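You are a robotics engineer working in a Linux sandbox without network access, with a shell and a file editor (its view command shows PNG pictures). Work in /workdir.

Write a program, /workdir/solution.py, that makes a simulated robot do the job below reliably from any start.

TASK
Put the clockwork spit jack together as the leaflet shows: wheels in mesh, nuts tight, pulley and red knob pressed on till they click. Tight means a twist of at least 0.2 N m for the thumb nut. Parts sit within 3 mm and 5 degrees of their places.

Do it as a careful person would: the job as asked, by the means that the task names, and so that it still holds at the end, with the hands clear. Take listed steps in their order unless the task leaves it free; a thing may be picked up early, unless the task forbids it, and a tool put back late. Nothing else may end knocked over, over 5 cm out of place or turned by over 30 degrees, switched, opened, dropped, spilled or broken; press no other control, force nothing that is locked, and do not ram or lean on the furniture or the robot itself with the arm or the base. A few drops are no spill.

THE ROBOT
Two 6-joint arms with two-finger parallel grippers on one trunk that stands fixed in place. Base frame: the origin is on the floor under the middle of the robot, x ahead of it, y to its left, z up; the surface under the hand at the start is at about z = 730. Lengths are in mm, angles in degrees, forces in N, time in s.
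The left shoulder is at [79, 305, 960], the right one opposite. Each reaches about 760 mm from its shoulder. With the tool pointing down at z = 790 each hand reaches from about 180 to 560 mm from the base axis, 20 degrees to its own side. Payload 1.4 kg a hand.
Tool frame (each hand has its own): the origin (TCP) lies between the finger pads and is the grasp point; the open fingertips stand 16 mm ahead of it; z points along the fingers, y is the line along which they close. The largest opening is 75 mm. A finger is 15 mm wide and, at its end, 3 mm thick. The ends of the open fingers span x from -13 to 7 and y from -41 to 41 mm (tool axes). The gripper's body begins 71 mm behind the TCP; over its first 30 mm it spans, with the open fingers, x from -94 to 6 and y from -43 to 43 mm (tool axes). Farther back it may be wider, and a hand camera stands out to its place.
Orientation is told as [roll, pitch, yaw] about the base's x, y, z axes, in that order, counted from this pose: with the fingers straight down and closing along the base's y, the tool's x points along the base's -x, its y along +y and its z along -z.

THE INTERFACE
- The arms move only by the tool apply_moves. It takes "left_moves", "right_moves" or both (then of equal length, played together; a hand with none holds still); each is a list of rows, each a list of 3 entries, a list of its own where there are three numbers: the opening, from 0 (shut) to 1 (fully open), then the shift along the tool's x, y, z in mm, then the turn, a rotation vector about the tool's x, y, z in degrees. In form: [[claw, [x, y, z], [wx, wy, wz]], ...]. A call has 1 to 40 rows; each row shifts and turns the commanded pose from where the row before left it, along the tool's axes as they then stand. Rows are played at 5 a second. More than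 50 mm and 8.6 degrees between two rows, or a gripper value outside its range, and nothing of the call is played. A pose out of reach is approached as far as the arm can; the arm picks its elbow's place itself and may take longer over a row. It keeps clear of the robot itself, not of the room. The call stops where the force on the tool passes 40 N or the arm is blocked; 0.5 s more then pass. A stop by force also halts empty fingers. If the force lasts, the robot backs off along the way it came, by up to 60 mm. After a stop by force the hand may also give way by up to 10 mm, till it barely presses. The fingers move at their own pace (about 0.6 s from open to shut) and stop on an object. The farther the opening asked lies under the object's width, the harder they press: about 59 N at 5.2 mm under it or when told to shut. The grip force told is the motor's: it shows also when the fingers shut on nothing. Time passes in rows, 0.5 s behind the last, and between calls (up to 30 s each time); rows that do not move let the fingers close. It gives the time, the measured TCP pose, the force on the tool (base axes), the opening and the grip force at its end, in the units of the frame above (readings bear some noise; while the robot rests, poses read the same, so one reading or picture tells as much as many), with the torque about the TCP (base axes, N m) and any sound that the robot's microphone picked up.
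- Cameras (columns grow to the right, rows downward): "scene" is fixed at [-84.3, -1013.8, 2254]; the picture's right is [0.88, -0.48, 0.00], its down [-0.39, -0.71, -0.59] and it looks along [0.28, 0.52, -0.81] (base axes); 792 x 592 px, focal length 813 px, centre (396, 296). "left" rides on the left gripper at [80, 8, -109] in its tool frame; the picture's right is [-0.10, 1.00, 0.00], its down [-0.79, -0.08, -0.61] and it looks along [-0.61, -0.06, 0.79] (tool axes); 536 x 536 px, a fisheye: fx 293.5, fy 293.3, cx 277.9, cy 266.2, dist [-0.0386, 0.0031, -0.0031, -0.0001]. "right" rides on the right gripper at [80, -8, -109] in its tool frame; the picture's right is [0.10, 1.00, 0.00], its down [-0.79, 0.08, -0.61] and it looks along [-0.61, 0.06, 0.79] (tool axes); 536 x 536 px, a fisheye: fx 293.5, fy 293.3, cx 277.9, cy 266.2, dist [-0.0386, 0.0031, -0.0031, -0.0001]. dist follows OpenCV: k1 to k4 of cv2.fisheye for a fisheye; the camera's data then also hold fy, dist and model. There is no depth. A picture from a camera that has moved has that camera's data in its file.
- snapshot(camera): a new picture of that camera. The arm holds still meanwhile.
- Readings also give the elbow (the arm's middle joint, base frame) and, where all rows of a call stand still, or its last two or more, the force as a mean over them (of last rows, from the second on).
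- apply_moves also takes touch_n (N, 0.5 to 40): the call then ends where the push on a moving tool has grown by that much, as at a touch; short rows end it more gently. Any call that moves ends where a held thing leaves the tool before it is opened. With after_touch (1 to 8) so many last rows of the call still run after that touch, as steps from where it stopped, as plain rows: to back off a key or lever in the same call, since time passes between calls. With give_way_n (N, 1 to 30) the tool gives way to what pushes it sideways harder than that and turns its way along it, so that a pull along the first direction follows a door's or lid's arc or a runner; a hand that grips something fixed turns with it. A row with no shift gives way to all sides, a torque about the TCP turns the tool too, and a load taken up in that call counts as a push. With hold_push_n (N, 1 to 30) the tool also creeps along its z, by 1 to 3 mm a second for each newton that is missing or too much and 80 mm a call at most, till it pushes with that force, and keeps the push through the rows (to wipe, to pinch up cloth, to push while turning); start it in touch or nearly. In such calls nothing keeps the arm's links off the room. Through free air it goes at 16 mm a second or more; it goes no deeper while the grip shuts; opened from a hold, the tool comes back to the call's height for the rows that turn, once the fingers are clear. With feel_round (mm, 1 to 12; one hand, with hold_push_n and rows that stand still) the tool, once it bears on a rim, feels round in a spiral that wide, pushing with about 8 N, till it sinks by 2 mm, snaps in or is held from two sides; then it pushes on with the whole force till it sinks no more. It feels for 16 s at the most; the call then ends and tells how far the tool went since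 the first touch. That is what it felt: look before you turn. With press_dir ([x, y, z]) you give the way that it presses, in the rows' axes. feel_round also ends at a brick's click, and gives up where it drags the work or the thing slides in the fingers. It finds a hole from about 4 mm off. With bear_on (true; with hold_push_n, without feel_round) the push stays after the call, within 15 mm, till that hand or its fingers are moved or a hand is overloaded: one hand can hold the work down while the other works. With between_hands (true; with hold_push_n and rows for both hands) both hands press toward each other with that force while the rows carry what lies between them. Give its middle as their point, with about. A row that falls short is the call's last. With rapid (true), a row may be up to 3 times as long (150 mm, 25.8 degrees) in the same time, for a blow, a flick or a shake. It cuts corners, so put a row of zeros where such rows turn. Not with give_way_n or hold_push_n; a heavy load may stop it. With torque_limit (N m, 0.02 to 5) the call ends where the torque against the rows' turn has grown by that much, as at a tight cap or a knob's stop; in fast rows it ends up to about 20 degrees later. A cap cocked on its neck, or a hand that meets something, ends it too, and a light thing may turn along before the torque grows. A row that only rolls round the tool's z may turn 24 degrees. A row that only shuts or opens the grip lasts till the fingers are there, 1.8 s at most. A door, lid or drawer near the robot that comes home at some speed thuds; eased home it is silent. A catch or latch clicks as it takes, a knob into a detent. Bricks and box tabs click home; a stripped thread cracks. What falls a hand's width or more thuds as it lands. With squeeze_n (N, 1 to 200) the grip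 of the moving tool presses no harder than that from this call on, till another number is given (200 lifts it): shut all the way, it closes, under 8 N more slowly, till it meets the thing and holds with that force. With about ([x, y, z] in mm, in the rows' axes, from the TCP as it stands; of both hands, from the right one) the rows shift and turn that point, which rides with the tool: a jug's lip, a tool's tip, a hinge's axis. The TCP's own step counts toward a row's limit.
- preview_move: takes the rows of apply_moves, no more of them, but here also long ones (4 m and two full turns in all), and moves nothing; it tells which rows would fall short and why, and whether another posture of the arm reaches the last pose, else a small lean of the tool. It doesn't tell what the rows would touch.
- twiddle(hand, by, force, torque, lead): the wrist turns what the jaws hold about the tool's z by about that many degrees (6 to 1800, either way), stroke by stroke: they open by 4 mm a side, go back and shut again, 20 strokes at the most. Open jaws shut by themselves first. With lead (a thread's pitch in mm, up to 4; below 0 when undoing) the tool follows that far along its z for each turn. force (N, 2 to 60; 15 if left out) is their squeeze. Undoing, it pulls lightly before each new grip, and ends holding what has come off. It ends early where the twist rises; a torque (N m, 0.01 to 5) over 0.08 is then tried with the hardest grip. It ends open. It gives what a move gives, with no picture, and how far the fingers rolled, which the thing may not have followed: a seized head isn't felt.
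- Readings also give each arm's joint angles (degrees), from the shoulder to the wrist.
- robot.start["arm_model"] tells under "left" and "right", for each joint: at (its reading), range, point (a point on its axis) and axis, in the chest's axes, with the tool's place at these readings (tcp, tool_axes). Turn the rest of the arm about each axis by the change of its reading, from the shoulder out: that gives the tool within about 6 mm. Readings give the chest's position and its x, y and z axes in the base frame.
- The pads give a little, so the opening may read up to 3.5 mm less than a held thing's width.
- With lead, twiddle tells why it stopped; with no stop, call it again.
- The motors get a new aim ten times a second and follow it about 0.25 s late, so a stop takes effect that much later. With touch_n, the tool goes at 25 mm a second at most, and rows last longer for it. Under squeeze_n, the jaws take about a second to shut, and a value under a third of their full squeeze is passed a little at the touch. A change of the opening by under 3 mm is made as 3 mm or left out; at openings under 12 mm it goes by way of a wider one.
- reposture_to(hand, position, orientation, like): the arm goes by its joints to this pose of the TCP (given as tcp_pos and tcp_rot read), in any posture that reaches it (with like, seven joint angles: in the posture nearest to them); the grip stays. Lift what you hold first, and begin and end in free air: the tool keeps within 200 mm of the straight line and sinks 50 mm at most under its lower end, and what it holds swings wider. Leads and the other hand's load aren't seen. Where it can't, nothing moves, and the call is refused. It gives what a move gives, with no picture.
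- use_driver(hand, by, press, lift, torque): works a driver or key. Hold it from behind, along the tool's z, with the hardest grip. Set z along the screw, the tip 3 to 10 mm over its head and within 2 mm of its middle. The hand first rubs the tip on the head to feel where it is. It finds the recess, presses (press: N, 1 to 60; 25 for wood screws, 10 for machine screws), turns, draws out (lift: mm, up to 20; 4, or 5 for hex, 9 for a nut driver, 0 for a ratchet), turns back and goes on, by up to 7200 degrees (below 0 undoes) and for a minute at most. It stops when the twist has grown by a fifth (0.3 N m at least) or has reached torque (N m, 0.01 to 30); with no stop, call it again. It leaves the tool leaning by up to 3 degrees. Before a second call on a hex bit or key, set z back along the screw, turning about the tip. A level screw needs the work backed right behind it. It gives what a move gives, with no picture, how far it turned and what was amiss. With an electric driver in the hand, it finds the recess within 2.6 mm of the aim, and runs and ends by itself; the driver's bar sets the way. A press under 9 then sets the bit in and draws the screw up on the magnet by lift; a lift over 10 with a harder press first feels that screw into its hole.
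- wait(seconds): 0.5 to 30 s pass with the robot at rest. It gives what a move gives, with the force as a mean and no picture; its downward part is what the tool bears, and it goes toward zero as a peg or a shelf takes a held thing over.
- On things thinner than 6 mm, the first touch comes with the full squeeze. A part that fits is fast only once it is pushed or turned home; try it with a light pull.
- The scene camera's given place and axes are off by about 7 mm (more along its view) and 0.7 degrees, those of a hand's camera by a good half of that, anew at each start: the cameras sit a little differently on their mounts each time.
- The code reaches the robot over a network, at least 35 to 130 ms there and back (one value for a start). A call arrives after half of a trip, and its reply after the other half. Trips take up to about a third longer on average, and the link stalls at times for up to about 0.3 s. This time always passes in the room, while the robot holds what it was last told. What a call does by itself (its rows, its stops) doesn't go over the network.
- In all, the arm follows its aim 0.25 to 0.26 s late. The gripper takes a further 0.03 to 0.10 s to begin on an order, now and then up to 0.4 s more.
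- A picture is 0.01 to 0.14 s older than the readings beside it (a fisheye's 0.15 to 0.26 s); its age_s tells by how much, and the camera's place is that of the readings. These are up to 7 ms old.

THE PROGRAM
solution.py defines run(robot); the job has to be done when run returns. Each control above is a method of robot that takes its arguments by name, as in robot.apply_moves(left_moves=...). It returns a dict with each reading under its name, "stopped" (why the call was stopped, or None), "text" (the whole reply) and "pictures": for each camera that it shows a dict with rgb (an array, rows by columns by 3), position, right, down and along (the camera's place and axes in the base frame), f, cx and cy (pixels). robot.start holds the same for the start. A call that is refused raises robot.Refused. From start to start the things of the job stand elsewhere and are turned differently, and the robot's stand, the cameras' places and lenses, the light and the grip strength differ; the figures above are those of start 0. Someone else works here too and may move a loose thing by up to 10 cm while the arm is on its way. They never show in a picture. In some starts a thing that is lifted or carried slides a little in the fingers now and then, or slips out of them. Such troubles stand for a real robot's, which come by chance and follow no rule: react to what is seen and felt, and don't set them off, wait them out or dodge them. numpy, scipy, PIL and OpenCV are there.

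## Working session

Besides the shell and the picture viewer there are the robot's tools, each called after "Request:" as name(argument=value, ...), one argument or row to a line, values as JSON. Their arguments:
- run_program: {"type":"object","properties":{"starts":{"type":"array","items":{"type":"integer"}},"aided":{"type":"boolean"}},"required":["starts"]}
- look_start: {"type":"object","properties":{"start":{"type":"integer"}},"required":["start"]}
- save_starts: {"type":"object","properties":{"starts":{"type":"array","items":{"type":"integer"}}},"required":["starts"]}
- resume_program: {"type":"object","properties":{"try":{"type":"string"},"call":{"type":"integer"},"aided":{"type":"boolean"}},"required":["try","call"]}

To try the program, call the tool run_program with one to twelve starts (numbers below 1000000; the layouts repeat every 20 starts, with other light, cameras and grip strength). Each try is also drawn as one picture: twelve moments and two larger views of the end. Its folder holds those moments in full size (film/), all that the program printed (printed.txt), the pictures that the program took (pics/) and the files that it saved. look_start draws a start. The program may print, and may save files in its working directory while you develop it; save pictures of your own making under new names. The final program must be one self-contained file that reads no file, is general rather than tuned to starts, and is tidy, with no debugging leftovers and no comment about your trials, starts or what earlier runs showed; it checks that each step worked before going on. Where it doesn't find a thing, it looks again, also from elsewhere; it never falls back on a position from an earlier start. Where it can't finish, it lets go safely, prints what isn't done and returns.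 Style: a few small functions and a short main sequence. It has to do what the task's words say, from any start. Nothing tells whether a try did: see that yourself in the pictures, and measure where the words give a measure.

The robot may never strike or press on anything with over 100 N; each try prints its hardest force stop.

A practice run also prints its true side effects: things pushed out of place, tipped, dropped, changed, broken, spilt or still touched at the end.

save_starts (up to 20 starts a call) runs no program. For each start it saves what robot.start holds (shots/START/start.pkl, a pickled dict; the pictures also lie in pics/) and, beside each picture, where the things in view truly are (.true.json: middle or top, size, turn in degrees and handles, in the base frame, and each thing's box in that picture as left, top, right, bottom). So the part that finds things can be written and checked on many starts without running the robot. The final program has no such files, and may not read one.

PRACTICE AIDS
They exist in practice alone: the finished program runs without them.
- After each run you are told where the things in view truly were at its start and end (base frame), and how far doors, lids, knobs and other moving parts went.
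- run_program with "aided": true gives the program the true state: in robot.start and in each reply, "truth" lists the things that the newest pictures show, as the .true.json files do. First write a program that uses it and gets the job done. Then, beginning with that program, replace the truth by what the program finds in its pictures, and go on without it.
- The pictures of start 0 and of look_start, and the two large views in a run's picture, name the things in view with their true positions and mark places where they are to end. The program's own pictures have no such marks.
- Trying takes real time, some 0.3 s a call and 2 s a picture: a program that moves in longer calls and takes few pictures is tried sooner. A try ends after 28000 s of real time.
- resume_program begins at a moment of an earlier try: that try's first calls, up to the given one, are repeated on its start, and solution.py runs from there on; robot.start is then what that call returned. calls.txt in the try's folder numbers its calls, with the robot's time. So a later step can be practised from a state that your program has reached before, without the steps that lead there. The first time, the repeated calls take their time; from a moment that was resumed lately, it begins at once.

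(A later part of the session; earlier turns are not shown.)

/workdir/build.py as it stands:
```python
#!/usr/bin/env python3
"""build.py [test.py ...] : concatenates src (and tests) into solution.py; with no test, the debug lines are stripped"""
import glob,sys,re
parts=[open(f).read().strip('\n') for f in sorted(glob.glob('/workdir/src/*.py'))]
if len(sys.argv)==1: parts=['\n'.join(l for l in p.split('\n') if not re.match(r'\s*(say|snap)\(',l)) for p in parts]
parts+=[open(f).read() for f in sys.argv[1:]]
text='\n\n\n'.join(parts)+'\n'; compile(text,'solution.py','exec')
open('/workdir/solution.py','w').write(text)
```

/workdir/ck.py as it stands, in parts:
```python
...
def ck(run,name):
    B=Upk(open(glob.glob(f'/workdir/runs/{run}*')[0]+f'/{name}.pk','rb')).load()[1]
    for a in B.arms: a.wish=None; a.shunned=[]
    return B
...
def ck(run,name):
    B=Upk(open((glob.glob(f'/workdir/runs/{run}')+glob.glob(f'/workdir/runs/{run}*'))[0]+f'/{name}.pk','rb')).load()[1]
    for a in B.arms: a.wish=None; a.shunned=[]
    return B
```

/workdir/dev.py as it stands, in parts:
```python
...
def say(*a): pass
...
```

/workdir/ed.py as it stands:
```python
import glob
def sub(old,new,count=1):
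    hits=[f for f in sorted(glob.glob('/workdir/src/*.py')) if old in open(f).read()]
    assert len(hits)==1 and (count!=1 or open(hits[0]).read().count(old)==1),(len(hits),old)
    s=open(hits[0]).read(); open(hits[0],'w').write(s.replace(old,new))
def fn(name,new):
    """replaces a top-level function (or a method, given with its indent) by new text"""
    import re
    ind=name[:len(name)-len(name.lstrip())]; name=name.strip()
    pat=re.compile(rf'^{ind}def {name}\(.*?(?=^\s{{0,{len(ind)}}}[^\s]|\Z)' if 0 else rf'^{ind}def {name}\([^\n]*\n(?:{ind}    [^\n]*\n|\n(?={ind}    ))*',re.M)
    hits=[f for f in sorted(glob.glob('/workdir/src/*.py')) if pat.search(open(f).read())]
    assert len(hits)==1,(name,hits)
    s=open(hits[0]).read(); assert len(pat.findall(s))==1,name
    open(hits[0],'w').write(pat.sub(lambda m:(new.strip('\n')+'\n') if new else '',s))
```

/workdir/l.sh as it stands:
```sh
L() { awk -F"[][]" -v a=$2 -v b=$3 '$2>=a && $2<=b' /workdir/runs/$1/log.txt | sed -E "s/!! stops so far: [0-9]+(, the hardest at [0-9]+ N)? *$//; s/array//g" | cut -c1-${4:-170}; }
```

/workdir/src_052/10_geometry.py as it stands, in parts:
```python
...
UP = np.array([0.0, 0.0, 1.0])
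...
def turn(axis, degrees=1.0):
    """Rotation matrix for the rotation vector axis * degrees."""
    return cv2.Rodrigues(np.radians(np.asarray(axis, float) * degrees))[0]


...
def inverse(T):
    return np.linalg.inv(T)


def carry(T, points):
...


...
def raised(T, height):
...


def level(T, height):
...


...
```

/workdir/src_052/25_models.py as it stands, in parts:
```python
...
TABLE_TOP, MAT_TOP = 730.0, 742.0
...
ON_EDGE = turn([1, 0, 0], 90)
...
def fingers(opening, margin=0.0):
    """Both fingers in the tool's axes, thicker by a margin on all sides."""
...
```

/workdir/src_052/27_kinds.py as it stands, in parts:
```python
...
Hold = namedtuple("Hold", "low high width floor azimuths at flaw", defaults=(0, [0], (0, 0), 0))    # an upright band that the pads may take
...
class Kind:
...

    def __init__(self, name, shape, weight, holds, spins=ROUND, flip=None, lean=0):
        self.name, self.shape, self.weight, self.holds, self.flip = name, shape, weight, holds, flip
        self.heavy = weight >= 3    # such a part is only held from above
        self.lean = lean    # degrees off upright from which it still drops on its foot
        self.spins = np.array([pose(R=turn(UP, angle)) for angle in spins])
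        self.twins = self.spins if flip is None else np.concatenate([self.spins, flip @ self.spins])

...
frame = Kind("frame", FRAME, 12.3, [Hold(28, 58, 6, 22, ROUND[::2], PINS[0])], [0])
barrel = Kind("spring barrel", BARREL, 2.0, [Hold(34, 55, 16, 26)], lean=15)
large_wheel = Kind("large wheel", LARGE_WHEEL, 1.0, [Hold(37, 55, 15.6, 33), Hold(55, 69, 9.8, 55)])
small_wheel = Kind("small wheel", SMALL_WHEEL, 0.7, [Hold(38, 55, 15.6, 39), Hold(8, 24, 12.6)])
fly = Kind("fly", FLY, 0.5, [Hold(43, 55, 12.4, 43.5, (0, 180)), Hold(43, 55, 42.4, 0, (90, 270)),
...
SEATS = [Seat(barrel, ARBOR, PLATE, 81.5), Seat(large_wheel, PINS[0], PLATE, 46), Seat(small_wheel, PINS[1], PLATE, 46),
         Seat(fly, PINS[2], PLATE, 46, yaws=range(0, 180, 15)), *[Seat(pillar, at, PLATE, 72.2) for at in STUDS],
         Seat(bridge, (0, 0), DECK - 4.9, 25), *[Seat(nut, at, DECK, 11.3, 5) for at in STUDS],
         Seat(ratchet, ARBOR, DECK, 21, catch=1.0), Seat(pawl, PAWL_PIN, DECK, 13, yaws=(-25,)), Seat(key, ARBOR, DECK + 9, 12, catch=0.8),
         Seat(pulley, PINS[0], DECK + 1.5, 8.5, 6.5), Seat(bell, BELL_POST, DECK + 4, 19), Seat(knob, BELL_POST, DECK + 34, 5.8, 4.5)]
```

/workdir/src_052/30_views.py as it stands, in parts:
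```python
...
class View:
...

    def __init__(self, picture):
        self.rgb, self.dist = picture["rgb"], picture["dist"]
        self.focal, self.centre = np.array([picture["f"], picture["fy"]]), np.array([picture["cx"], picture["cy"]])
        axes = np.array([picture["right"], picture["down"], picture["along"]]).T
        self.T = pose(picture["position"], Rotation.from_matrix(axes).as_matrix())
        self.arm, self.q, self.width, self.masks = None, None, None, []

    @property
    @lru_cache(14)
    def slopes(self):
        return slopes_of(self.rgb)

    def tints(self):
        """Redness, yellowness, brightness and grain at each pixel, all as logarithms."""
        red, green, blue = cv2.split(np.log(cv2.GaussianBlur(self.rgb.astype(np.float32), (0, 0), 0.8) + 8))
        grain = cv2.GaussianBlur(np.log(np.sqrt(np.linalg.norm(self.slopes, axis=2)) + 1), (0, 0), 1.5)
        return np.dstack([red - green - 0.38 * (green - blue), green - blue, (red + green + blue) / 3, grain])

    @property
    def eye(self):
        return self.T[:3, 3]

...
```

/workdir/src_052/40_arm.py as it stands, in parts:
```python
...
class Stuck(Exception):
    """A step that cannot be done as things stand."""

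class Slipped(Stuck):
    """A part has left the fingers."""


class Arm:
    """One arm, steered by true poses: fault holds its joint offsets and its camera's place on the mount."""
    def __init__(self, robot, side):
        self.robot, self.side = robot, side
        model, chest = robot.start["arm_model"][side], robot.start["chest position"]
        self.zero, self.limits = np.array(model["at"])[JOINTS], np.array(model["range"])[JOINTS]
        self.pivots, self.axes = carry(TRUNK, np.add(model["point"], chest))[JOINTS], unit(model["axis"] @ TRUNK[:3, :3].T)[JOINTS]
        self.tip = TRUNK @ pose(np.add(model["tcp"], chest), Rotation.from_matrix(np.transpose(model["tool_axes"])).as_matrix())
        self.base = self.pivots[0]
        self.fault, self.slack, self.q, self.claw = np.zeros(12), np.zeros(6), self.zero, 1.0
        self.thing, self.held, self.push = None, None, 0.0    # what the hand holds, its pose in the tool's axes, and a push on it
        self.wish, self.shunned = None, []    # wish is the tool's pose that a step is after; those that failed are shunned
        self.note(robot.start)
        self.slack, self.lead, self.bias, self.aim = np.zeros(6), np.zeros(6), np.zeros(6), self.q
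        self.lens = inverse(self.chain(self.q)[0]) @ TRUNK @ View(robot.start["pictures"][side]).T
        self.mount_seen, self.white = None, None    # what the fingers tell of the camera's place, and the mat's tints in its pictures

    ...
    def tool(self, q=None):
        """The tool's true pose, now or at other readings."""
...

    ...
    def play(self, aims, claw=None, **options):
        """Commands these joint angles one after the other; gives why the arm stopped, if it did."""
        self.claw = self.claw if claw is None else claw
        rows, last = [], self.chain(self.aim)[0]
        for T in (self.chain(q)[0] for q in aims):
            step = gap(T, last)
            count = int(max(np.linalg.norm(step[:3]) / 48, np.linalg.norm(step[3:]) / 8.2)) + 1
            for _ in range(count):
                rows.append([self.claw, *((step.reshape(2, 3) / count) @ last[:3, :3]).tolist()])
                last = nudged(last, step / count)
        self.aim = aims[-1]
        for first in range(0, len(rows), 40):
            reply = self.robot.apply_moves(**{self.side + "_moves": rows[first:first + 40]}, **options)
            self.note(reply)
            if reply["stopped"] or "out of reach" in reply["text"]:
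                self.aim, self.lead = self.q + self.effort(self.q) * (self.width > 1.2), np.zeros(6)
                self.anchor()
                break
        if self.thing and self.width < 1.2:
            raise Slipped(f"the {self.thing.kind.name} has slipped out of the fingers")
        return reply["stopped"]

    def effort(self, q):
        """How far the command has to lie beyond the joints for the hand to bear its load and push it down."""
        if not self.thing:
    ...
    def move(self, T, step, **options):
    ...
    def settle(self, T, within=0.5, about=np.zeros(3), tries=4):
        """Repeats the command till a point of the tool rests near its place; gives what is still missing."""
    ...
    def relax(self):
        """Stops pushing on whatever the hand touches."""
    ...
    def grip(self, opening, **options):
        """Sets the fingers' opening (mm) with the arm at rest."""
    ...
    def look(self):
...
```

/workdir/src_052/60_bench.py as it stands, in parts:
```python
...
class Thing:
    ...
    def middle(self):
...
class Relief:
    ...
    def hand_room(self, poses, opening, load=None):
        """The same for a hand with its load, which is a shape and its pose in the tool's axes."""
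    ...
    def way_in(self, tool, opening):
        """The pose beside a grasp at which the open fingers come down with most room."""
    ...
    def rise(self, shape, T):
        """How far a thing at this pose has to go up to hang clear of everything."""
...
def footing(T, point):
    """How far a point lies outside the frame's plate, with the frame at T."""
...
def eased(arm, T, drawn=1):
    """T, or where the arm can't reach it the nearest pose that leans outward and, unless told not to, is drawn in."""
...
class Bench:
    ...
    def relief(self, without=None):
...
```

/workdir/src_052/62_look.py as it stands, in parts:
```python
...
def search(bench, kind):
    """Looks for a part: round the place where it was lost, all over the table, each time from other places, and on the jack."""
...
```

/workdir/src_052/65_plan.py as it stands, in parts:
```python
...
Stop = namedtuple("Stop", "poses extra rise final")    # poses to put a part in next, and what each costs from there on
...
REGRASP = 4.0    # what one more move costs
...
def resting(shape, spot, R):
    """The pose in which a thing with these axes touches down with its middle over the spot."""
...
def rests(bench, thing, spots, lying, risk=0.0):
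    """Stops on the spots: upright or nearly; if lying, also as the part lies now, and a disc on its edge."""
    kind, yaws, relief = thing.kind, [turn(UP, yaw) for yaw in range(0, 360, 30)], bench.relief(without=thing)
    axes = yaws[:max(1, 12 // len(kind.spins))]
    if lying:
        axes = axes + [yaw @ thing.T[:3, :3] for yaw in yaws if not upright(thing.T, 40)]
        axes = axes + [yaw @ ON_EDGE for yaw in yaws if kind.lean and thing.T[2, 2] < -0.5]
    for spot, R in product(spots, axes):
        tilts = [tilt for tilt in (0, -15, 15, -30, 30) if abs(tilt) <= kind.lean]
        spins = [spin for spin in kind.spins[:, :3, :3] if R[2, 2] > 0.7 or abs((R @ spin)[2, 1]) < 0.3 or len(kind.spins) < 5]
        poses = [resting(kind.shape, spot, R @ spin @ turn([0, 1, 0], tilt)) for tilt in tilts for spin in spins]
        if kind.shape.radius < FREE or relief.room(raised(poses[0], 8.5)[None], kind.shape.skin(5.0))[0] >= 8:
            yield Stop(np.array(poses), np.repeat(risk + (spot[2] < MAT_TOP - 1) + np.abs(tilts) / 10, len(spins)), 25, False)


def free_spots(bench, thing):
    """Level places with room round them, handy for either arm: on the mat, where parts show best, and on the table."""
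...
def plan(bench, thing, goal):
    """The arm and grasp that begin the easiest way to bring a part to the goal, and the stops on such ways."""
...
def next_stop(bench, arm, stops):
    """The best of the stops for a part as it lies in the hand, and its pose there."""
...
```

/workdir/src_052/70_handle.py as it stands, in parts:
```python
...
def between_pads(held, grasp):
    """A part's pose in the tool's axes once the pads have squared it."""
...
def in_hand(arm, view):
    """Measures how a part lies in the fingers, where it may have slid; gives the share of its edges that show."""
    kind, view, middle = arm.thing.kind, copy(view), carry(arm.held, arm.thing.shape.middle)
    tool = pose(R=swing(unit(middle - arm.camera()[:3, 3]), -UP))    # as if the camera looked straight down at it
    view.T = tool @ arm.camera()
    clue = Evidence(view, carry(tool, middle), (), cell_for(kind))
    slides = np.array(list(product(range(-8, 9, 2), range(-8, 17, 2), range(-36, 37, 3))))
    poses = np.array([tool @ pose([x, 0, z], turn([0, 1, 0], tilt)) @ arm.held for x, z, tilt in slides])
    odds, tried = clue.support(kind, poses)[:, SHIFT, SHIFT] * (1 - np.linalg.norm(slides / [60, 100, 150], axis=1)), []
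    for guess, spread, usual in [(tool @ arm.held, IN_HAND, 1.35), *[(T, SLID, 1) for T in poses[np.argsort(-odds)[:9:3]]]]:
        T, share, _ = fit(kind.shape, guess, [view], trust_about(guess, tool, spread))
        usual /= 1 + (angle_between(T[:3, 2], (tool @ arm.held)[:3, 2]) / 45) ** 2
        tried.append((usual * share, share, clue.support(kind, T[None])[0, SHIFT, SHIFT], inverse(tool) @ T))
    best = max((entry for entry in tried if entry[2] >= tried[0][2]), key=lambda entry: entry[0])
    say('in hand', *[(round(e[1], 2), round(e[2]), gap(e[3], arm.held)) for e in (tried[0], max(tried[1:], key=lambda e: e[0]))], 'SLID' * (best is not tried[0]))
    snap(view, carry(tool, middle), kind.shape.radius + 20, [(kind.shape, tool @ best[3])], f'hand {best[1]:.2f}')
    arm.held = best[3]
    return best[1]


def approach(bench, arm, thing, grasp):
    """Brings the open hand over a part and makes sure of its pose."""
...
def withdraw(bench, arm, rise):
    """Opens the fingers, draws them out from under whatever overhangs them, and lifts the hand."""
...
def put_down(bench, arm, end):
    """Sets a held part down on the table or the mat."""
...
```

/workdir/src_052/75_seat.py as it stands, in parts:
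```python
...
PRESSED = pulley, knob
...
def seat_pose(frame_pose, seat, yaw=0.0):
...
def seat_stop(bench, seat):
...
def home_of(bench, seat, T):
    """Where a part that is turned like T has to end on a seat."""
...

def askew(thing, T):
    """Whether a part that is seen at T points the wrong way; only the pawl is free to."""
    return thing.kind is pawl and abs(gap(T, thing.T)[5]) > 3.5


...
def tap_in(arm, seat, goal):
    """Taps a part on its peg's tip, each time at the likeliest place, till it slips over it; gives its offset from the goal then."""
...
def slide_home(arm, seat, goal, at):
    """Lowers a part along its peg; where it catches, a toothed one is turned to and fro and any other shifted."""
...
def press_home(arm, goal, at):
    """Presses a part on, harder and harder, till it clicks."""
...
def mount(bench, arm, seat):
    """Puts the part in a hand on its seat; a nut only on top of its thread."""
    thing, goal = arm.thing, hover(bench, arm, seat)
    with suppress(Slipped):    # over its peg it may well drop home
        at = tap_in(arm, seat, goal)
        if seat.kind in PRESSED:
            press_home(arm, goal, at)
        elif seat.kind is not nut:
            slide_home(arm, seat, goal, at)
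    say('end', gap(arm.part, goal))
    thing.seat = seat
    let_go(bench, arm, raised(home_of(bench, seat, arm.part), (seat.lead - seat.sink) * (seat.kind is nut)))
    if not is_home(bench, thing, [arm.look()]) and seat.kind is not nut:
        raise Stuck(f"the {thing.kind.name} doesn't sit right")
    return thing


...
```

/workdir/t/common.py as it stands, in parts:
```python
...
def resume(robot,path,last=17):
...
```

```bash
cd /workdir && . ./l.sh; L 052_start56 200 300 190 | grep -v "anchor" | cut -c1-175 | awk '/##/ || /!!/ || (substr($1,2)+0>=226 && substr($1,2)+0<=262)' | head -90; ls runs/052_start56/x0[12]*
```

```text
[210] ## review pillar 106
[210] ## review small wheel 56
[210] ## found spring barrel 63 [471.7 132.6 778.8] 13
[224] ## inspect spring barrel 79 ((1.2160118842828262, 1.6821052570923773), 12)
[224] ## plan spring barrel 12 cost 1.2 0.8 1
[226] l 17  [467.9, 106.3, 837.3] F [1.2, -0.8, -0.3] M [-0.02, 0.02, 0.02] w 30.0 0.0 
[227] ## approach spring barrel left 71 [ 5.   1.5  0.1 -1.5 -0.9 -0.3] 16 [-1.3  0.  46.3] [ 0.2  0.  -1. ]
[227] ## way in [0. 0. 0.]
[228] l 3  [473.5, 114.9, 812.8] F [-0.6, 0.1, 1.1] M [0.01, -0.01, 0.06] w 30.0 0.0 
[229] l 2  [472.9, 111.8, 812.4] F [2.3, -1.2, -0.3] M [0.02, 0.01, 0.0] w 30.0 0.0 
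[230] l 2  [472.5, 110.5, 813.8] F [2.1, -1.6, -0.1] M [0.05, -0.01, 0.0] w 30.0 0.0 
[231] l 3  [471.4, 109.7, 800.7] F [-0.8, -0.2, 1.8] M [0.01, 0.05, 0.03] w 30.0 0.0 
[231] ## at [1.3 0.6 0.6] [ 0.  -0.1 -0.1  0.   0.1 -0. ]
[232] l 1 {'squeeze_n': 60} [470.8, 110.6, 800.8] F [-1.1, 0.6, 2.6] M [0.21, 0.07, 0.1] w 14.4 54.6 
[233] l 4  [471.6, 112.7, 817.8] F [1.1, -2.0, -4.3] M [0.1, -0.04, -0.04] w 14.4 54.7 
[234] ## in hand (0.15, 161, ([ 2.1, -0.7, -0.7,  0.4,  2.9, -0. ])) (0.13, 216, ([-10.7,   0.1,  10.8,  -0.1, -10.3,  -0. ])) 
[234] ## TROUBLE the spring barrel may sit badly in the fingers
[235] l 4  [471.0, 112.4, 834.4] F [-0.3, 0.1, -3.1] M [0.03, -0.04, 0.04] w 14.4 55.3 
[235] ## next False 0.2 0
[237] l 23  [474.9, 113.1, 813.0] F [-7.1, -0.1, 1.3] M [0.35, -0.29, 0.01] w 14.4 54.5 
[237] ## TROUBLE travel [-28.5   6.4   4.1   2.7   6.   -0. ]
[238] l 1  [473.8, 112.4, 814.2] F [1.6, -0.8, -2.2] M [0.12, -0.12, -0.02] w 14.4 54.8 
[239] l 4  [473.7, 112.6, 842.6] F [2.8, -1.8, -2.9] M [0.04, -0.02, 0.02] w 14.4 55.0 
[240] l 8  [474.5, 113.0, 819.7] F [-5.7, -1.3, 3.7] M [0.47, 0.06, 0.02] w 14.4 54.9 
[240] ## TROUBLE travel [-28.9   6.3  10.8   2.3   5.8  -0.4]
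[241] l 1  [473.1, 111.5, 821.2] F [3.7, -3.1, -1.2] M [0.13, -0.05, 0.0] w 14.4 54.7 
[242] l 7  [473.7, 112.5, 878.4] F [-0.1, -0.3, -3.2] M [-0.05, -0.02, 0.03] w 14.4 54.8 
[243] l 10  [475.0, 113.5, 821.1] F [-4.5, -1.6, 5.3] M [0.36, 0.02, -0.02] w 14.4 55.1 
[244] l 9 {'touch_n': 6} [473.4, 112.5, 821.7] F [-0.5, 0.1, -1.5] M [0.22, -0.05, 0.0] w 14.4 54.8 !! stopped in row 1 (left hand): the force on the tool changed by as much a
[246] l 1  [473.2, 112.0, 821.7] F [-0.2, -0.5, -0.3] M [0.18, -0.09, -0.03] w 14.4 55.0 
[247] l 1  [473.2, 111.9, 821.5] F [0.0, 0.0, -0.5] M [-0.01, -0.03, -0.03] w 29.6 0.1 
[248] l 7  [472.8, 113.2, 861.1] F [-2.6, 1.1, -1.4] M [0.01, -0.05, -0.01] w 29.6 0.1 
[250] l 31  [504.4, 142.9, 823.0] F [0.8, 0.9, 0.8] M [0.02, -0.04, -0.01] w 74.9 0.1 
[253] l 40  [462.4, 126.1, 871.2] F [1.9, -1.3, 0.7] M [-0.02, 0.01, 0.06] w 74.9 0.0 
[254] l 2  [462.4, 126.1, 871.2] F [1.2, -0.7, -0.8] M [-0.03, 0.01, 0.02] w 74.9 0.1 
[257] l 23  [448.1, 79.0, 865.0] F [-2.7, 1.7, -0.5] M [0.01, -0.02, -0.08] w 74.9 0.0 
[260] l 34  [455.1, 51.8, 845.3] F [-0.1, 1.0, 0.9] M [-0.04, 0.06, -0.01] w 74.9 0.0 
[261] ## review pillar 86
[261] ## review small wheel 50
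[261] ## found spring barrel 72 [471.2 131.7 779.3] 10
[275] ## inspect spring barrel 90 ((3.583629785779132, 4.981695515515346), 5)
[275] ## plan spring barrel 5 cost 1.0 0.8 1
[278] ## approach spring barrel left 104 [ 0.8  0.3  0.   0.9 -1.4 -0. ] 16 [-1.3  0.  46.3] [ 0.2  0.  -1. ]
[278] ## way in [0. 0. 0.]
[281] ## at [0.6 0.1 0.2] [-0.1 -0.2  0.2 -0.   0.  -0.1]
[284] ## in hand (0.21, 145, ([-0.2,  0. ,  0.3, -0.4, -0.1,  0.2])) (0.25, 218, ([-2. , -0.1,  1.9, -0. , -5.7,  0. ])) 
[284] ## next True 0.8 0
[284] ## next True 0.8 0
[287] ## in hand (0.31, 145, ([-0.7, -0.1,  1. ,  0. , -4.3,  0. ])) (0.41, 152, ([-1. , -0.1,  0.4,  0.2, -5.6,  0.1])) 
[287] ## jack 0.04 [-1.  -1.1  0.6 -0.1 -0.   2. ]
[287] ## TROUBLE the frame isn't where it was
[288] ## next False 0.3 0
[291] ## TROUBLE travel [-5.1 -6.2 51.1 -2.  -0.2 -0.4]
[294] ## TROUBLE travel [-1.1 -4.8 50.4 -2.4 -1.  -0.1]
[298] ## in hand (0.16, 185, ([-3.5, -0.9, -0.3,  0.5, -0.4, -0.2])) (0.44, 250, ([-12. ,   0.3,  -6. ,  -0.1, -16.9,  -0. ])) SLID
[300] ## down [ -9.7 -24.7  32.8  -4.8   1.2  -1.1] [-6.1 -2.2  9.8]
runs/052_start56/x0138_pick.jpg
runs/052_start56/x0151_hand.jpg
runs/052_start56/x0158_jack.jpg
runs/052_start56/x0161_pick.jpg
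runs/052_start56/x0166_hand.jpg
runs/052_start56/x0170_hand.jpg
runs/052_start56/x0170_jack.jpg
runs/052_start56/x0224_inspect.jpg
runs/052_start56/x0227_pick.jpg
runs/052_start56/x0234_hand.jpg
runs/052_start56/x0275_inspect.jpg
runs/052_start56/x0278_pick.jpg
runs/052_start56/x0284_hand.jpg
runs/052_start56/x0287_hand.jpg
runs/052_start56/x0287_jack.jpg
runs/052_start56/x0298_hand.jpg
```

```bash
cd /workdir && cat > _t.py <<'EOF'
import re,glob,numpy as np,collections
W={'frame':12.3,'spring barrel':2,'large wheel':1,'small wheel':.7,'fly':.5,'pillar':.5,'bridge':3,'thumb nut':.4,'ratchet':.3,'pawl':.1,'key':.3,'pulley':.1,'bell':.8,'red knob':.05}
lifts=[]; n=0
for f in sorted(glob.glob('/workdir/runs/04[235679]_*/log.txt')+glob.glob('/workdir/runs/05*/log.txt')):
    kind=None; w0=None; seq=[]; after=False
    for l in open(f):
        m=re.search(r'## plan (.*?) \d+ cost',l)
        if m: kind=m.group(1)
        if '## stroke' in l or '## tighten' in l: w0=None
        m=re.match(r'\[(\d+)\] ([lr]) \d+ (.*?)\[.*?\] F \[(.*?)\] M \[.*?\] w (\S+) (\S+)',l)
        if not m: continue
        w,g=float(m.group(5)),float(m.group(6)); F=eval(m.group(4))
        if "'squeeze_n': 60" in l and kind and not (kind=='thumb nut' and abs(w-24.5)<2 and prev_nut): w0,side,seq,after=w,m.group(2),[],True; n+=1; continue
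        prev_nut="'squeeze_n': 25" in l or (globals().get('prev_nut') and False)
        if w0 and m.group(2)==side:
            if after and kind!='frame': lifts.append((round(-F[2]-W[kind],1),kind,f[14:25],m.group(1)))
            after=False
            if w>w0+4 and g<5 or w<1.2:
                if seq and min(x[1] for x in seq)<0.8*w0 : print(f[14:25],kind,w0,[x for x in seq if x[1]<.8*w0][:3],'then',w)
                w0=None
            else: seq.append((int(m.group(1)),w))
print(n,sorted(lifts)[-8:])
EOF
python3 _t.py; . ./l.sh; L 052_start55 910 945 170 | grep "##"; L 052_start56 1140 1175 170 | grep "##"
```

```text
046_start46 large wheel 14.9 [(201, 8.7), (203, 8.7)] then 0.0
052_start56 spring barrel 14.4 [(184, 7.4), (185, 7.8), (186, 7.8)] then 0.0
1369 [(4.1, 'thumb nut', '042_start3/', '1145'), (4.1, 'thumb nut', '047_start28', '835'), (4.2, 'spring barrel', '052_start56', '283'), (5.2, 'thumb nut', '045_start30', '936'), (6.1, 'thumb nut', '042_start9/', '851'), (7.8, 'thumb nut', '047_start22', '566'), (8.9, 'thumb nut', '051_start50', '594'), (9.8, 'thumb nut', '043_start38', '419')]
[910] ## jack 0.43 [-1.1  1.2  1.   0.1  0.3 -0.2]
[910] ## height pawl 1 [(0.37, -0.1), (0.22, 1.4), (0.11, 6.2), (0.16, 9.2), (0.09, 11.9), (0.23, 0.0), (0.25, 0.0), (0.22, 0.1), (0.25, 0.1), (0.23, 0.0), (0.24, 0.0), (
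[910] ## ===== s13 clock 2075.5 cpu 130 MB 436 11:01
[910] ## plan key 0 cost 1.2 0.2 1
[916] ## approach key right 82 [ 1.3  0.4 -0.   0.  -0.  -0.3] 4.6 [-1.3  0.  43.9] [ 0.2  0.  -1. ]
[916] ## way in [0. 0. 0.]
[920] ## at [0.4 0.2 0.9] [ 0.  -0.2 -0.  -0.1 -0.  -0.1]
[923] ## in hand (0.55, 84, ([ 0.1,  0.2, -0.1, -0.1,  0. ,  0. ])) (0.56, 54, ([ 1.3, -0. , -3.4,  0.2, -5.7,  0.2])) 
[923] ## next True 0.3 0
[923] ## next True 0.3 0
[926] ## in hand (0.4, 50, ([-0.2,  0.1,  0. , -0.1,  0.1, -0.2])) (0.4, 52, ([-0.3,  0.2,  0.3, -0.1, -0. , -0.2])) 
[926] ## jack 0.09 [ 3.  -0.9  0.1  0.  -0.1 -2.8]
[926] ## TROUBLE the frame isn't where it was
[927] ## next False 0.2 0
[930] ## in hand (0.61, 95, ([ 0.3, -0.2, -0.1,  0. , -0. , -0.2])) (0.57, 95, ([ 1.6, -0.3, -2.8,  0.1, -0.6, -0.1])) 
[932] ## down [-1.1  0.4 -0.   0.2  0.3 -0. ] [-0.6  0.3  4. ]
[1146] ## tighten [0.28, 0.36, 0.36, 0.38, 0.24, 0.22, 0.31, 0.38, 0.21, 0.17, 0.4, 0.51]
[1150] ## jack 0.08 [-1.4 -0.8  0.5 -0.1 -0.2 -1.2]
[1150] ## TROUBLE the frame isn't where it was
[1163] ## find jack [0.64, 0.37, 0.19, 0.23, 0.23] [-12.1   3.8  -0.8   1.   -2.7 -14.5]
```

```bash
cd /workdir && grep -n "Slipped\|width > 1.2\|width < 1.2" src/* && cat > _e.py <<'EOF'
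from ed import *
sub('''class Slipped(Stuck):
    """A part has left the fingers."""


''','')
sub('''        self.thing, self.held, self.push = None, None, 0.0    # what the hand holds, its pose in the tool's axes, and a push on it
''','''        self.thing, self.held = None, None    # what the hand has taken, and its pose in the tool's axes
        self.gripped, self.push = 0.0, 0.0    # how wide that was, and how hard it is to be pushed down
''')
sub('''    @property
    def load(self):''','''    @property
    def holding(self):
        """Whether the fingers still have their part, and haven't shut on nothing or on a peg."""
        return self.thing is not None and self.width > 0.62 * self.gripped

    @property
    def load(self):''')
sub('''self.effort(self.q) * (self.width > 1.2)''','''self.effort(self.q) * self.holding''')
sub('''        if self.thing and self.width < 1.2:
            raise Slipped(''','''        if self.thing and not self.holding:
            raise Stuck(''')
sub('''range(-8, 17, 2)''','''range(-8, 25, 2)''')
fn('pick','''def lift(bench, arm):
    """Raises a held part till it hangs clear, unless the jack comes up with it."""
    start = arm.tool()
    arm.move(eased(arm, raised(start, bench.relief().rise(arm.thing.shape, arm.part))), 6)
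    if -arm.force[2] > arm.thing.kind.weight + 8:
        arm.move(start, 3)
        raise Stuck(f"the {arm.thing.kind.name} is caught fast")


def pick(bench, arm, thing, grasp):
    """Takes a part up and sees how it lies in the fingers."""
    approach(bench, arm, thing, grasp)
    tool, thing.sure = eased(arm, thing.T @ grasp.T, drawn=0), False
    if thing is bench.frame or footing(bench.frame.T, thing.middle) > 0:
        thing.origin = thing.T
    beside = eased(arm, bench.relief().way_in(tool, arm.width), drawn=0)
    say('way in', (beside - tool)[:3, 3])
    arm.move(raised(beside, 14), 8)
    hindered = np.linalg.norm(arm.settle(raised(beside, 12), 1.5)) > 8 or arm.move(beside, 4)
    if hindered or np.linalg.norm(arm.settle(tool, 1.5, tries=3)) > 5:
        say('at', (tool - arm.tool())[:3, 3], arm.bias)
        raise Stuck(f"the fingers don't get round the {thing.kind.name}")
    say('at', (tool - arm.tool())[:3, 3], arm.bias)
    arm.grip(0, squeeze_n=60)
    if abs(arm.width + 1.5 - grasp.width) > 3.5 or arm.width < 1.2:
        raise Stuck(f"the fingers missed the {thing.kind.name}")
    bench.things.remove(thing)
    arm.thing, arm.held, arm.gripped = thing, between_pads(inverse(arm.tool()) @ thing.T, grasp), arm.width
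    thing.seat, thing.clicked = None, False
    if thing is not bench.frame:    # which is too heavy to be held still at arm's length
        lift(bench, arm)
        if (in_hand(arm, arm.look()) < 0.2 or abs(carry(arm.held, grasp.T[:3, 3])[0]) > 6) and len(arm.shunned) < 3:
            raise Stuck(f"the {thing.kind.name} may sit badly in the fingers")
''')
fn('unload','''def give_up(bench, arm):
    """Notes where a part may have got to that has slipped or can't be put down; over its peg it may well have dropped home."""
    thing, taken = arm.thing, [other.seat for other in bench.seated]
    under = [seat for seat in SEATS if seat.kind is thing.kind and seat not in taken
             and np.linalg.norm((seat_pose(bench.frame.T, seat) - arm.part)[:2, 3]) < 8]
    if arm.width > 1.2 and not under:    # for want of a better place it is lowered till it touches
        with suppress(Stuck):
            arm.move(eased(arm, raised(arm.tool(), TABLE_TOP - carry(arm.part, thing.shape.corners)[:, 2].min())), 5, touch_n=6)
    if under or thing is bench.frame:
        thing.T, thing.seat = (left_on(bench, under[0], arm.part), under[0]) if under else (level(arm.part, MAT_TOP), None)
        bench.things.append(thing)
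    else:
        bench.lost[thing.kind] = arm.tool()[:3, 3]


def unload(bench, arm):
    """Leaves a hand empty and in free air; what it holds goes to a free spot, or back where it came from."""
    thing, arm.push = arm.thing, 0.0
    if arm.holding:
        with suppress(Stuck):
            in_hand(arm, arm.look())
            lift(bench, arm)
            thing.T = arm.part
            homes = [Stop(thing.origin @ thing.kind.twins, REGRASP, 25, False)] if thing.origin is not None else []
            put_down(bench, arm, next_stop(bench, arm, [*rests(bench, thing, free_spots(bench, thing), True), *homes])[1])
    if arm.thing:
        give_up(bench, arm)
    if thing:
        thing.sure, arm.thing = False, None
    if arm.claw == 0 or bench.relief().hand_room(arm.tool()[None], arm.width)[0] < 8:
        arm.relax()
        withdraw(bench, arm, 40)
''')
sub('''def askew(thing, T):''','''def left_on(bench, seat, T):
    """Where such a part comes to rest when it is let go on its peg: a nut stays on top of its thread."""
    return raised(home_of(bench, seat, T), (seat.lead - seat.sink) * (seat.kind is nut))


def askew(thing, T):''')
sub('''    with suppress(Slipped):    # over its peg it may well drop home
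        at = tap_in(arm, seat, goal)
        if seat.kind in PRESSED:
            press_home(arm, goal, at)
        elif seat.kind is not nut:
            slide_home(arm, seat, goal, at)
''','''    at = tap_in(arm, seat, goal)
    if seat.kind in PRESSED:
        press_home(arm, goal, at)
    elif seat.kind is not nut:
        slide_home(arm, seat, goal, at)
''')
sub('''raised(home_of(bench, seat, arm.part), (seat.lead - seat.sink) * (seat.kind is nut)))
    if not is_home''','''left_on(bench, seat, arm.part))
    if not is_home''')
sub('''[Hold(34, 55, 16, 26)], lean=15)''','''[Hold(34, 55, 16, 26), Hold(0, 17, 52.6, flaw=3)], lean=15)''')
sub('''Hold(55, 69, 9.8, 55)])''','''Hold(55, 69, 9.8, 55), Hold(2, 17, 12.6, flaw=3)])''')
EOF
python3 _e.py && python3 build.py && python3 lint.py; cat > cover.py <<'EOF'
"""which lying poses have a plan"""
from ih import *
import dev,sys,time
dev.say=lambda *a:0
rng=np.random.default_rng(1)
for si in map(int,sys.argv[1:]):
    B=ck('051_start48','s%d'%si); seat=SEATS[si]; k=seat.kind; th=[t for t in B.loose if t.kind is k][0]; out=[]; t0=time.time()
    spots=[[420,-120,MAT_TOP],[330,230,TABLE_TOP],[600,-80,MAT_TOP]]
    for t in B.loose:
        if t is not th and min(np.linalg.norm(t.middle[:2]-s[:2]) for s in np.array(spots))<70: B.things.remove(t)
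    for tilt in (35,68,90,129,150,180):
        s=''
        for spot in spots:
            for az in (20,140,260):
                th.T=resting(k.shape,spot,turn(UP,az)@turn([0,1,0],tilt)@turn(UP,rng.uniform(0,360)*(k not in (fly,key,pawl))+90*(k in (fly,key,pawl))))
                try: a,g,st=plan(B,th,seat_stop(B,seat)); s+='o'
                except Stuck: s+='.'
            s+=' '
        out.append(f'{tilt}: {s}')
    print(k.name,round(time.time()-t0),'| '.join(out),flush=True)
EOF
export OMP_NUM_THREADS=1 OPENBLAS_NUM_THREADS=1; (timeout 500 python3 cover.py 0 2 4 8 > v/c0.txt 2>&1 & timeout 500 python3 cover.py 1 3 12 15 > v/c1.txt 2>&1; wait); cat v/c0.txt v/c1.txt
```

```text
src/40_arm.py:17:class Slipped(Stuck):
src/40_arm.py:154:                self.aim, self.lead = self.q + self.effort(self.q) * (self.width > 1.2), np.zeros(6)
src/40_arm.py:157:        if self.thing and self.width < 1.2:
src/40_arm.py:158:            raise Slipped(f"the {self.thing.kind.name} has slipped out of the fingers")
src/70_handle.py:132:    if thing and arm.width > 1.2:
src/70_handle.py:138:    if arm.thing and arm.width > 1.2:    # for want of a better place it is lowered till it touches
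src/75_seat.py:146:    with suppress(Slipped):    # over its peg it may well drop home
lines 2120 longest [140, 140, 140, 140, 140] over 140: 0 longest fn [(21, 'play'), (24, 'get_bearings'), (24, 'tap_in'), (27, 'calibrate'), (27, 'route'), (30, 'screw_down')]
spring barrel 131 35: ooo ooo ooo | 68: ooo ooo ooo | 90: ooo ooo ooo | 129: ooo ooo ooo | 150: ooo ooo ooo | 180: ooo ooo ooo 
small wheel 68 35: ooo ooo ooo | 68: ooo ooo ooo | 90: ooo ooo ooo | 129: ... ... ... | 150: ... ... ... | 180: ... ... ... 
pillar 94 35: ooo ooo ooo | 68: ooo ooo ooo | 90: ooo ooo ooo | 129: ooo ooo ooo | 150: ooo ooo ooo | 180: ooo ooo ooo 
thumb nut 163 35: ooo ooo ooo | 68: ooo ooo ooo | 90: ooo ooo ooo | 129: ooo ooo .oo | 150: ooo ooo ooo | 180: ooo ooo ooo 
large wheel 112 35: ooo ooo ooo | 68: ooo ooo ooo | 90: ooo ooo ooo | 129: ... ... ... | 150: ... ... ... | 180: ... ... ... 
fly 133 35: ooo ooo ooo | 68: ooo ooo ooo | 90: ooo ooo ooo | 129: ... ... ... | 150: ... ... ... | 180: ... ... ... 
pawl 221 35: ooo ooo ooo | 68: ooo ooo ooo | 90: ooo ooo ooo | 129: ooo ooo .oo | 150: ooo ooo .oo | 180: ... ... ... 
```

```bash
cd /workdir && cat > _e.py <<'EOF'
from ed import *
sub('''flip=None, lean=0):''','''flip=None, lean=0, prone=90):''')
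sub('''        self.lean = lean    # degrees off upright from which it still drops on its foot
''','''        self.lean, self.prone = lean, prone    # degrees off upright from which it still drops on its foot, and at which it lies on its side
''')
sub('''Hold(0, 17, 52.6, flaw=3)], lean=15)''','''Hold(0, 17, 52.6, flaw=3)], lean=15, prone=68)''')
sub('''Hold(2, 17, 12.6, flaw=3)])''','''Hold(2, 17, 12.6, flaw=3)], prone=51)''')
sub('''Hold(8, 24, 12.6)])''','''Hold(8, 24, 12.6)], prone=62)''')
sub('''if lying, also as the part lies now, and a disc on its edge."""''','''if lying, also as the part lies now, and on its side if that is head down."""''')
sub('''[yaw @ ON_EDGE for yaw in yaws if kind.lean and thing.T[2, 2] < -0.5]''','''[yaw @ turn([1, 0, 0], kind.prone) for yaw in yaws if thing.T[2, 2] < -0.35]''')
EOF
python3 _e.py && python3 build.py && python3 lint.py; sed -i 's/for tilt in (35,68,90,129,150,180)/for tilt in {0:(68,129),1:(51,121,180),2:(62,133,180),3:(85,180),11:(180,),13:(105,180),14:(90,180),15:(125,180),16:(90,180)}[si]/; s/for az in (20,140,260)/for az in (20,170,260)/' cover.py
export OMP_NUM_THREADS=1 OPENBLAS_NUM_THREADS=1; (timeout 500 python3 cover.py 1 3 13 15 > v/c0.txt 2>&1 & timeout 500 python3 cover.py 2 11 14 16 > v/c1.txt 2>&1; wait); cat v/c0.txt v/c1.txt
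```

```text
lines 2120 longest [140, 140, 140, 140, 140] over 140: 0 longest fn [(21, 'play'), (24, 'get_bearings'), (24, 'tap_in'), (27, 'calibrate'), (27, 'route'), (30, 'screw_down')]
large wheel 85 51: ooo ooo ooo | 121: ooo ooo ooo | 180: ... ... ... 
fly 67 85: ooo ooo ooo | 180: ooo ooo ooo 
key 64 105: ooo ooo ooo | 180: ooo ooo ooo 
bell 174 125: ooo ooo .oo | 180: ooo ooo ooo 
small wheel 52 62: ooo ooo ooo | 133: ooo ooo .oo | 180: ... ... ... 
ratchet 51 180: ooo ooo ooo 
pulley 101 90: ooo ooo ooo | 180: ooo ooo ooo 
red knob 78 90: ooo ooo ooo | 180: ooo ooo ooo 
```

```bash
cd /workdir && cat > t/x.py <<'EOF'
def run(robot):
    c=robot.start['clock']
    cases={482.9:('052_start60','s0',1),384.5:('052_start56','s0',1)}
    d,name,last=cases[min(cases,key=lambda k:abs(k-c))]
    resume(robot,f'/workdir/runs/{d}/{name}.pk',last)
EOF
python3 build.py t/common.py t/x.py; (OMP_NUM_THREADS=1 OPENBLAS_NUM_THREADS=1 nohup python3 dry.py 0 1 2 3 4 5 6 7 8 9 10 11 12 13 14 15 16 17 18 19 > v/dryC.txt 2>&1 &)
```

```text
(no output)
```

Request:
resume_program(
  try="052_start60",
  call=189,
)

```text
start 60: the program ran to its end; ended at 781 s after 122 calls; force stops 0; side effects: none; picture: runs/053_start60/film.png
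truly, at the start (base frame, mm): jack frame middle [506.0, -123.0, 790.0], turned -90.0 degrees; spring barrel middle [534.0, 59.0, 769.0], turned 95.0 degrees; large wheel middle [504.0, 150.0, 777.0], turned 170.0 degrees; small wheel middle [356.0, 267.0, 757.0], turned 138.0 degrees; fan fly middle [454.0, 313.0, 769.0], turned -59.0 degrees; steel pillar middle [509.0, 269.0, 770.0], turned 65.0 degrees; steel pillar middle [563.0, 271.0, 770.0], turned -155.0 degrees; steel pillar middle [336.0, 195.0, 737.0], turned -91.0 degrees; brass bridge middle [534.0, -449.0, 776.0], turned -90.0 degrees; ratchet middle [365.0, 27.0, 745.0], turned -48.0 degrees; steel pawl middle [442.0, 158.0, 746.0], turned -13.0 degrees; winding key middle [413.0, -364.0, 763.0], turned -173.0 degrees; bronze bell middle [466.0, -293.0, 757.0], turned -90.0 degrees; thumb nut middle [378.0, -236.0, 749.0], turned -47.0 degrees; thumb nut middle [384.0, -552.0, 749.0], turned -147.0 degrees; thumb nut middle [394.0, -105.0, 749.0], turned 161.0 degrees
truly, at the end (base frame, mm): jack frame middle [289.0, 29.0, 778.0], turned -89.0 degrees; spring barrel middle [289.0, 83.0, 771.0], turned 106.0 degrees; large wheel middle [504.0, 150.0, 777.0], turned 170.0 degrees; small wheel middle [356.0, 267.0, 757.0], turned 138.0 degrees; fan fly middle [454.0, 313.0, 769.0], turned -59.0 degrees; steel pillar middle [509.0, 269.0, 770.0], turned 65.0 degrees; steel pillar middle [563.0, 271.0, 770.0], turned -155.0 degrees; steel pillar middle [336.0, 195.0, 737.0], turned -91.0 degrees; brass bridge middle [534.0, -449.0, 776.0], turned -90.0 degrees; ratchet middle [429.0, -493.0, 746.0], turned 30.0 degrees; steel pawl middle [442.0, 158.0, 746.0], turned -13.0 degrees; winding key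 middle [413.0, -364.0, 763.0], turned -173.0 degrees; bronze bell middle [466.0, -293.0, 757.0], turned -90.0 degrees; thumb nut middle [378.0, -236.0, 749.0], turned -47.0 degrees; thumb nut middle [384.0, -552.0, 749.0], turned -147.0 degrees; thumb nut middle [394.0, -105.0, 749.0], turned 161.0 degrees
Trying again, as the spring barrel has slipped out of the fingers.
Trying again, as the spring barrel isn't on its peg.
```

Request:
resume_program(
  try="052_start56",
  call=158,
)

```text
start 56: the program ran to its end; ended at 469 s after 37 calls; force stops 0; side effects: none; picture: runs/054_start56/film.png
truly, at the start (base frame, mm): jack frame middle [554.0, -10.0, 790.0], turned 4.0 degrees; spring barrel middle [535.0, 111.0, 769.0], turned -17.0 degrees; large wheel middle [629.0, 278.0, 777.0], turned -13.0 degrees; small wheel middle [464.0, 244.0, 769.0], turned -175.0 degrees; fan fly middle [569.0, 402.0, 769.0], turned 35.0 degrees; steel pillar middle [410.0, 351.0, 758.0], turned 72.0 degrees; steel pillar middle [585.0, 338.0, 770.0], turned 123.0 degrees; steel pillar middle [603.0, 201.0, 770.0], turned -26.0 degrees; brass bridge middle [584.0, -349.0, 776.0], turned -90.0 degrees; ratchet middle [530.0, 270.0, 746.0], turned 97.0 degrees; steel pawl middle [496.0, 360.0, 746.0], turned -32.0 degrees; winding key middle [408.0, -264.0, 751.0], turned -89.0 degrees; bronze bell middle [491.0, -157.0, 757.0], turned 82.0 degrees; thumb nut middle [498.0, -289.0, 749.0], turned -111.0 degrees; thumb nut middle [489.0, -482.0, 743.0], turned -3.0 degrees; thumb nut middle [404.0, -174.0, 743.0], turned -90.0 degrees
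truly, at the end (base frame, mm): jack frame middle [316.0, -7.0, 778.0], turned -90.0 degrees; spring barrel middle [316.0, 46.0, 771.0], turned -28.0 degrees; large wheel middle [629.0, 278.0, 777.0], turned -13.0 degrees; small wheel middle [464.0, 244.0, 769.0], turned -175.0 degrees; fan fly middle [569.0, 402.0, 769.0], turned 34.0 degrees; steel pillar middle [585.0, 338.0, 770.0], turned 123.0 degrees; steel pillar middle [603.0, 201.0, 770.0], turned -26.0 degrees; brass bridge middle [584.0, -349.0, 776.0], turned -90.0 degrees; ratchet middle [530.0, 270.0, 746.0], turned 97.0 degrees; steel pawl middle [496.0, 360.0, 746.0], turned -32.0 degrees; winding key middle [408.0, -264.0, 751.0], turned -89.0 degrees; bronze bell middle [491.0, -157.0, 757.0], turned 82.0 degrees; thumb nut middle [498.0, -289.0, 749.0], turned -111.0 degrees; thumb nut middle [489.0, -482.0, 743.0], turned -3.0 degrees; thumb nut middle [404.0, -174.0, 743.0], turned -90.0 degrees; boxwood pulley middle [480.0, -337.0, 748.0], turned -2.0 degrees
Trying again, as the spring barrel has slipped out of the fingers.
```

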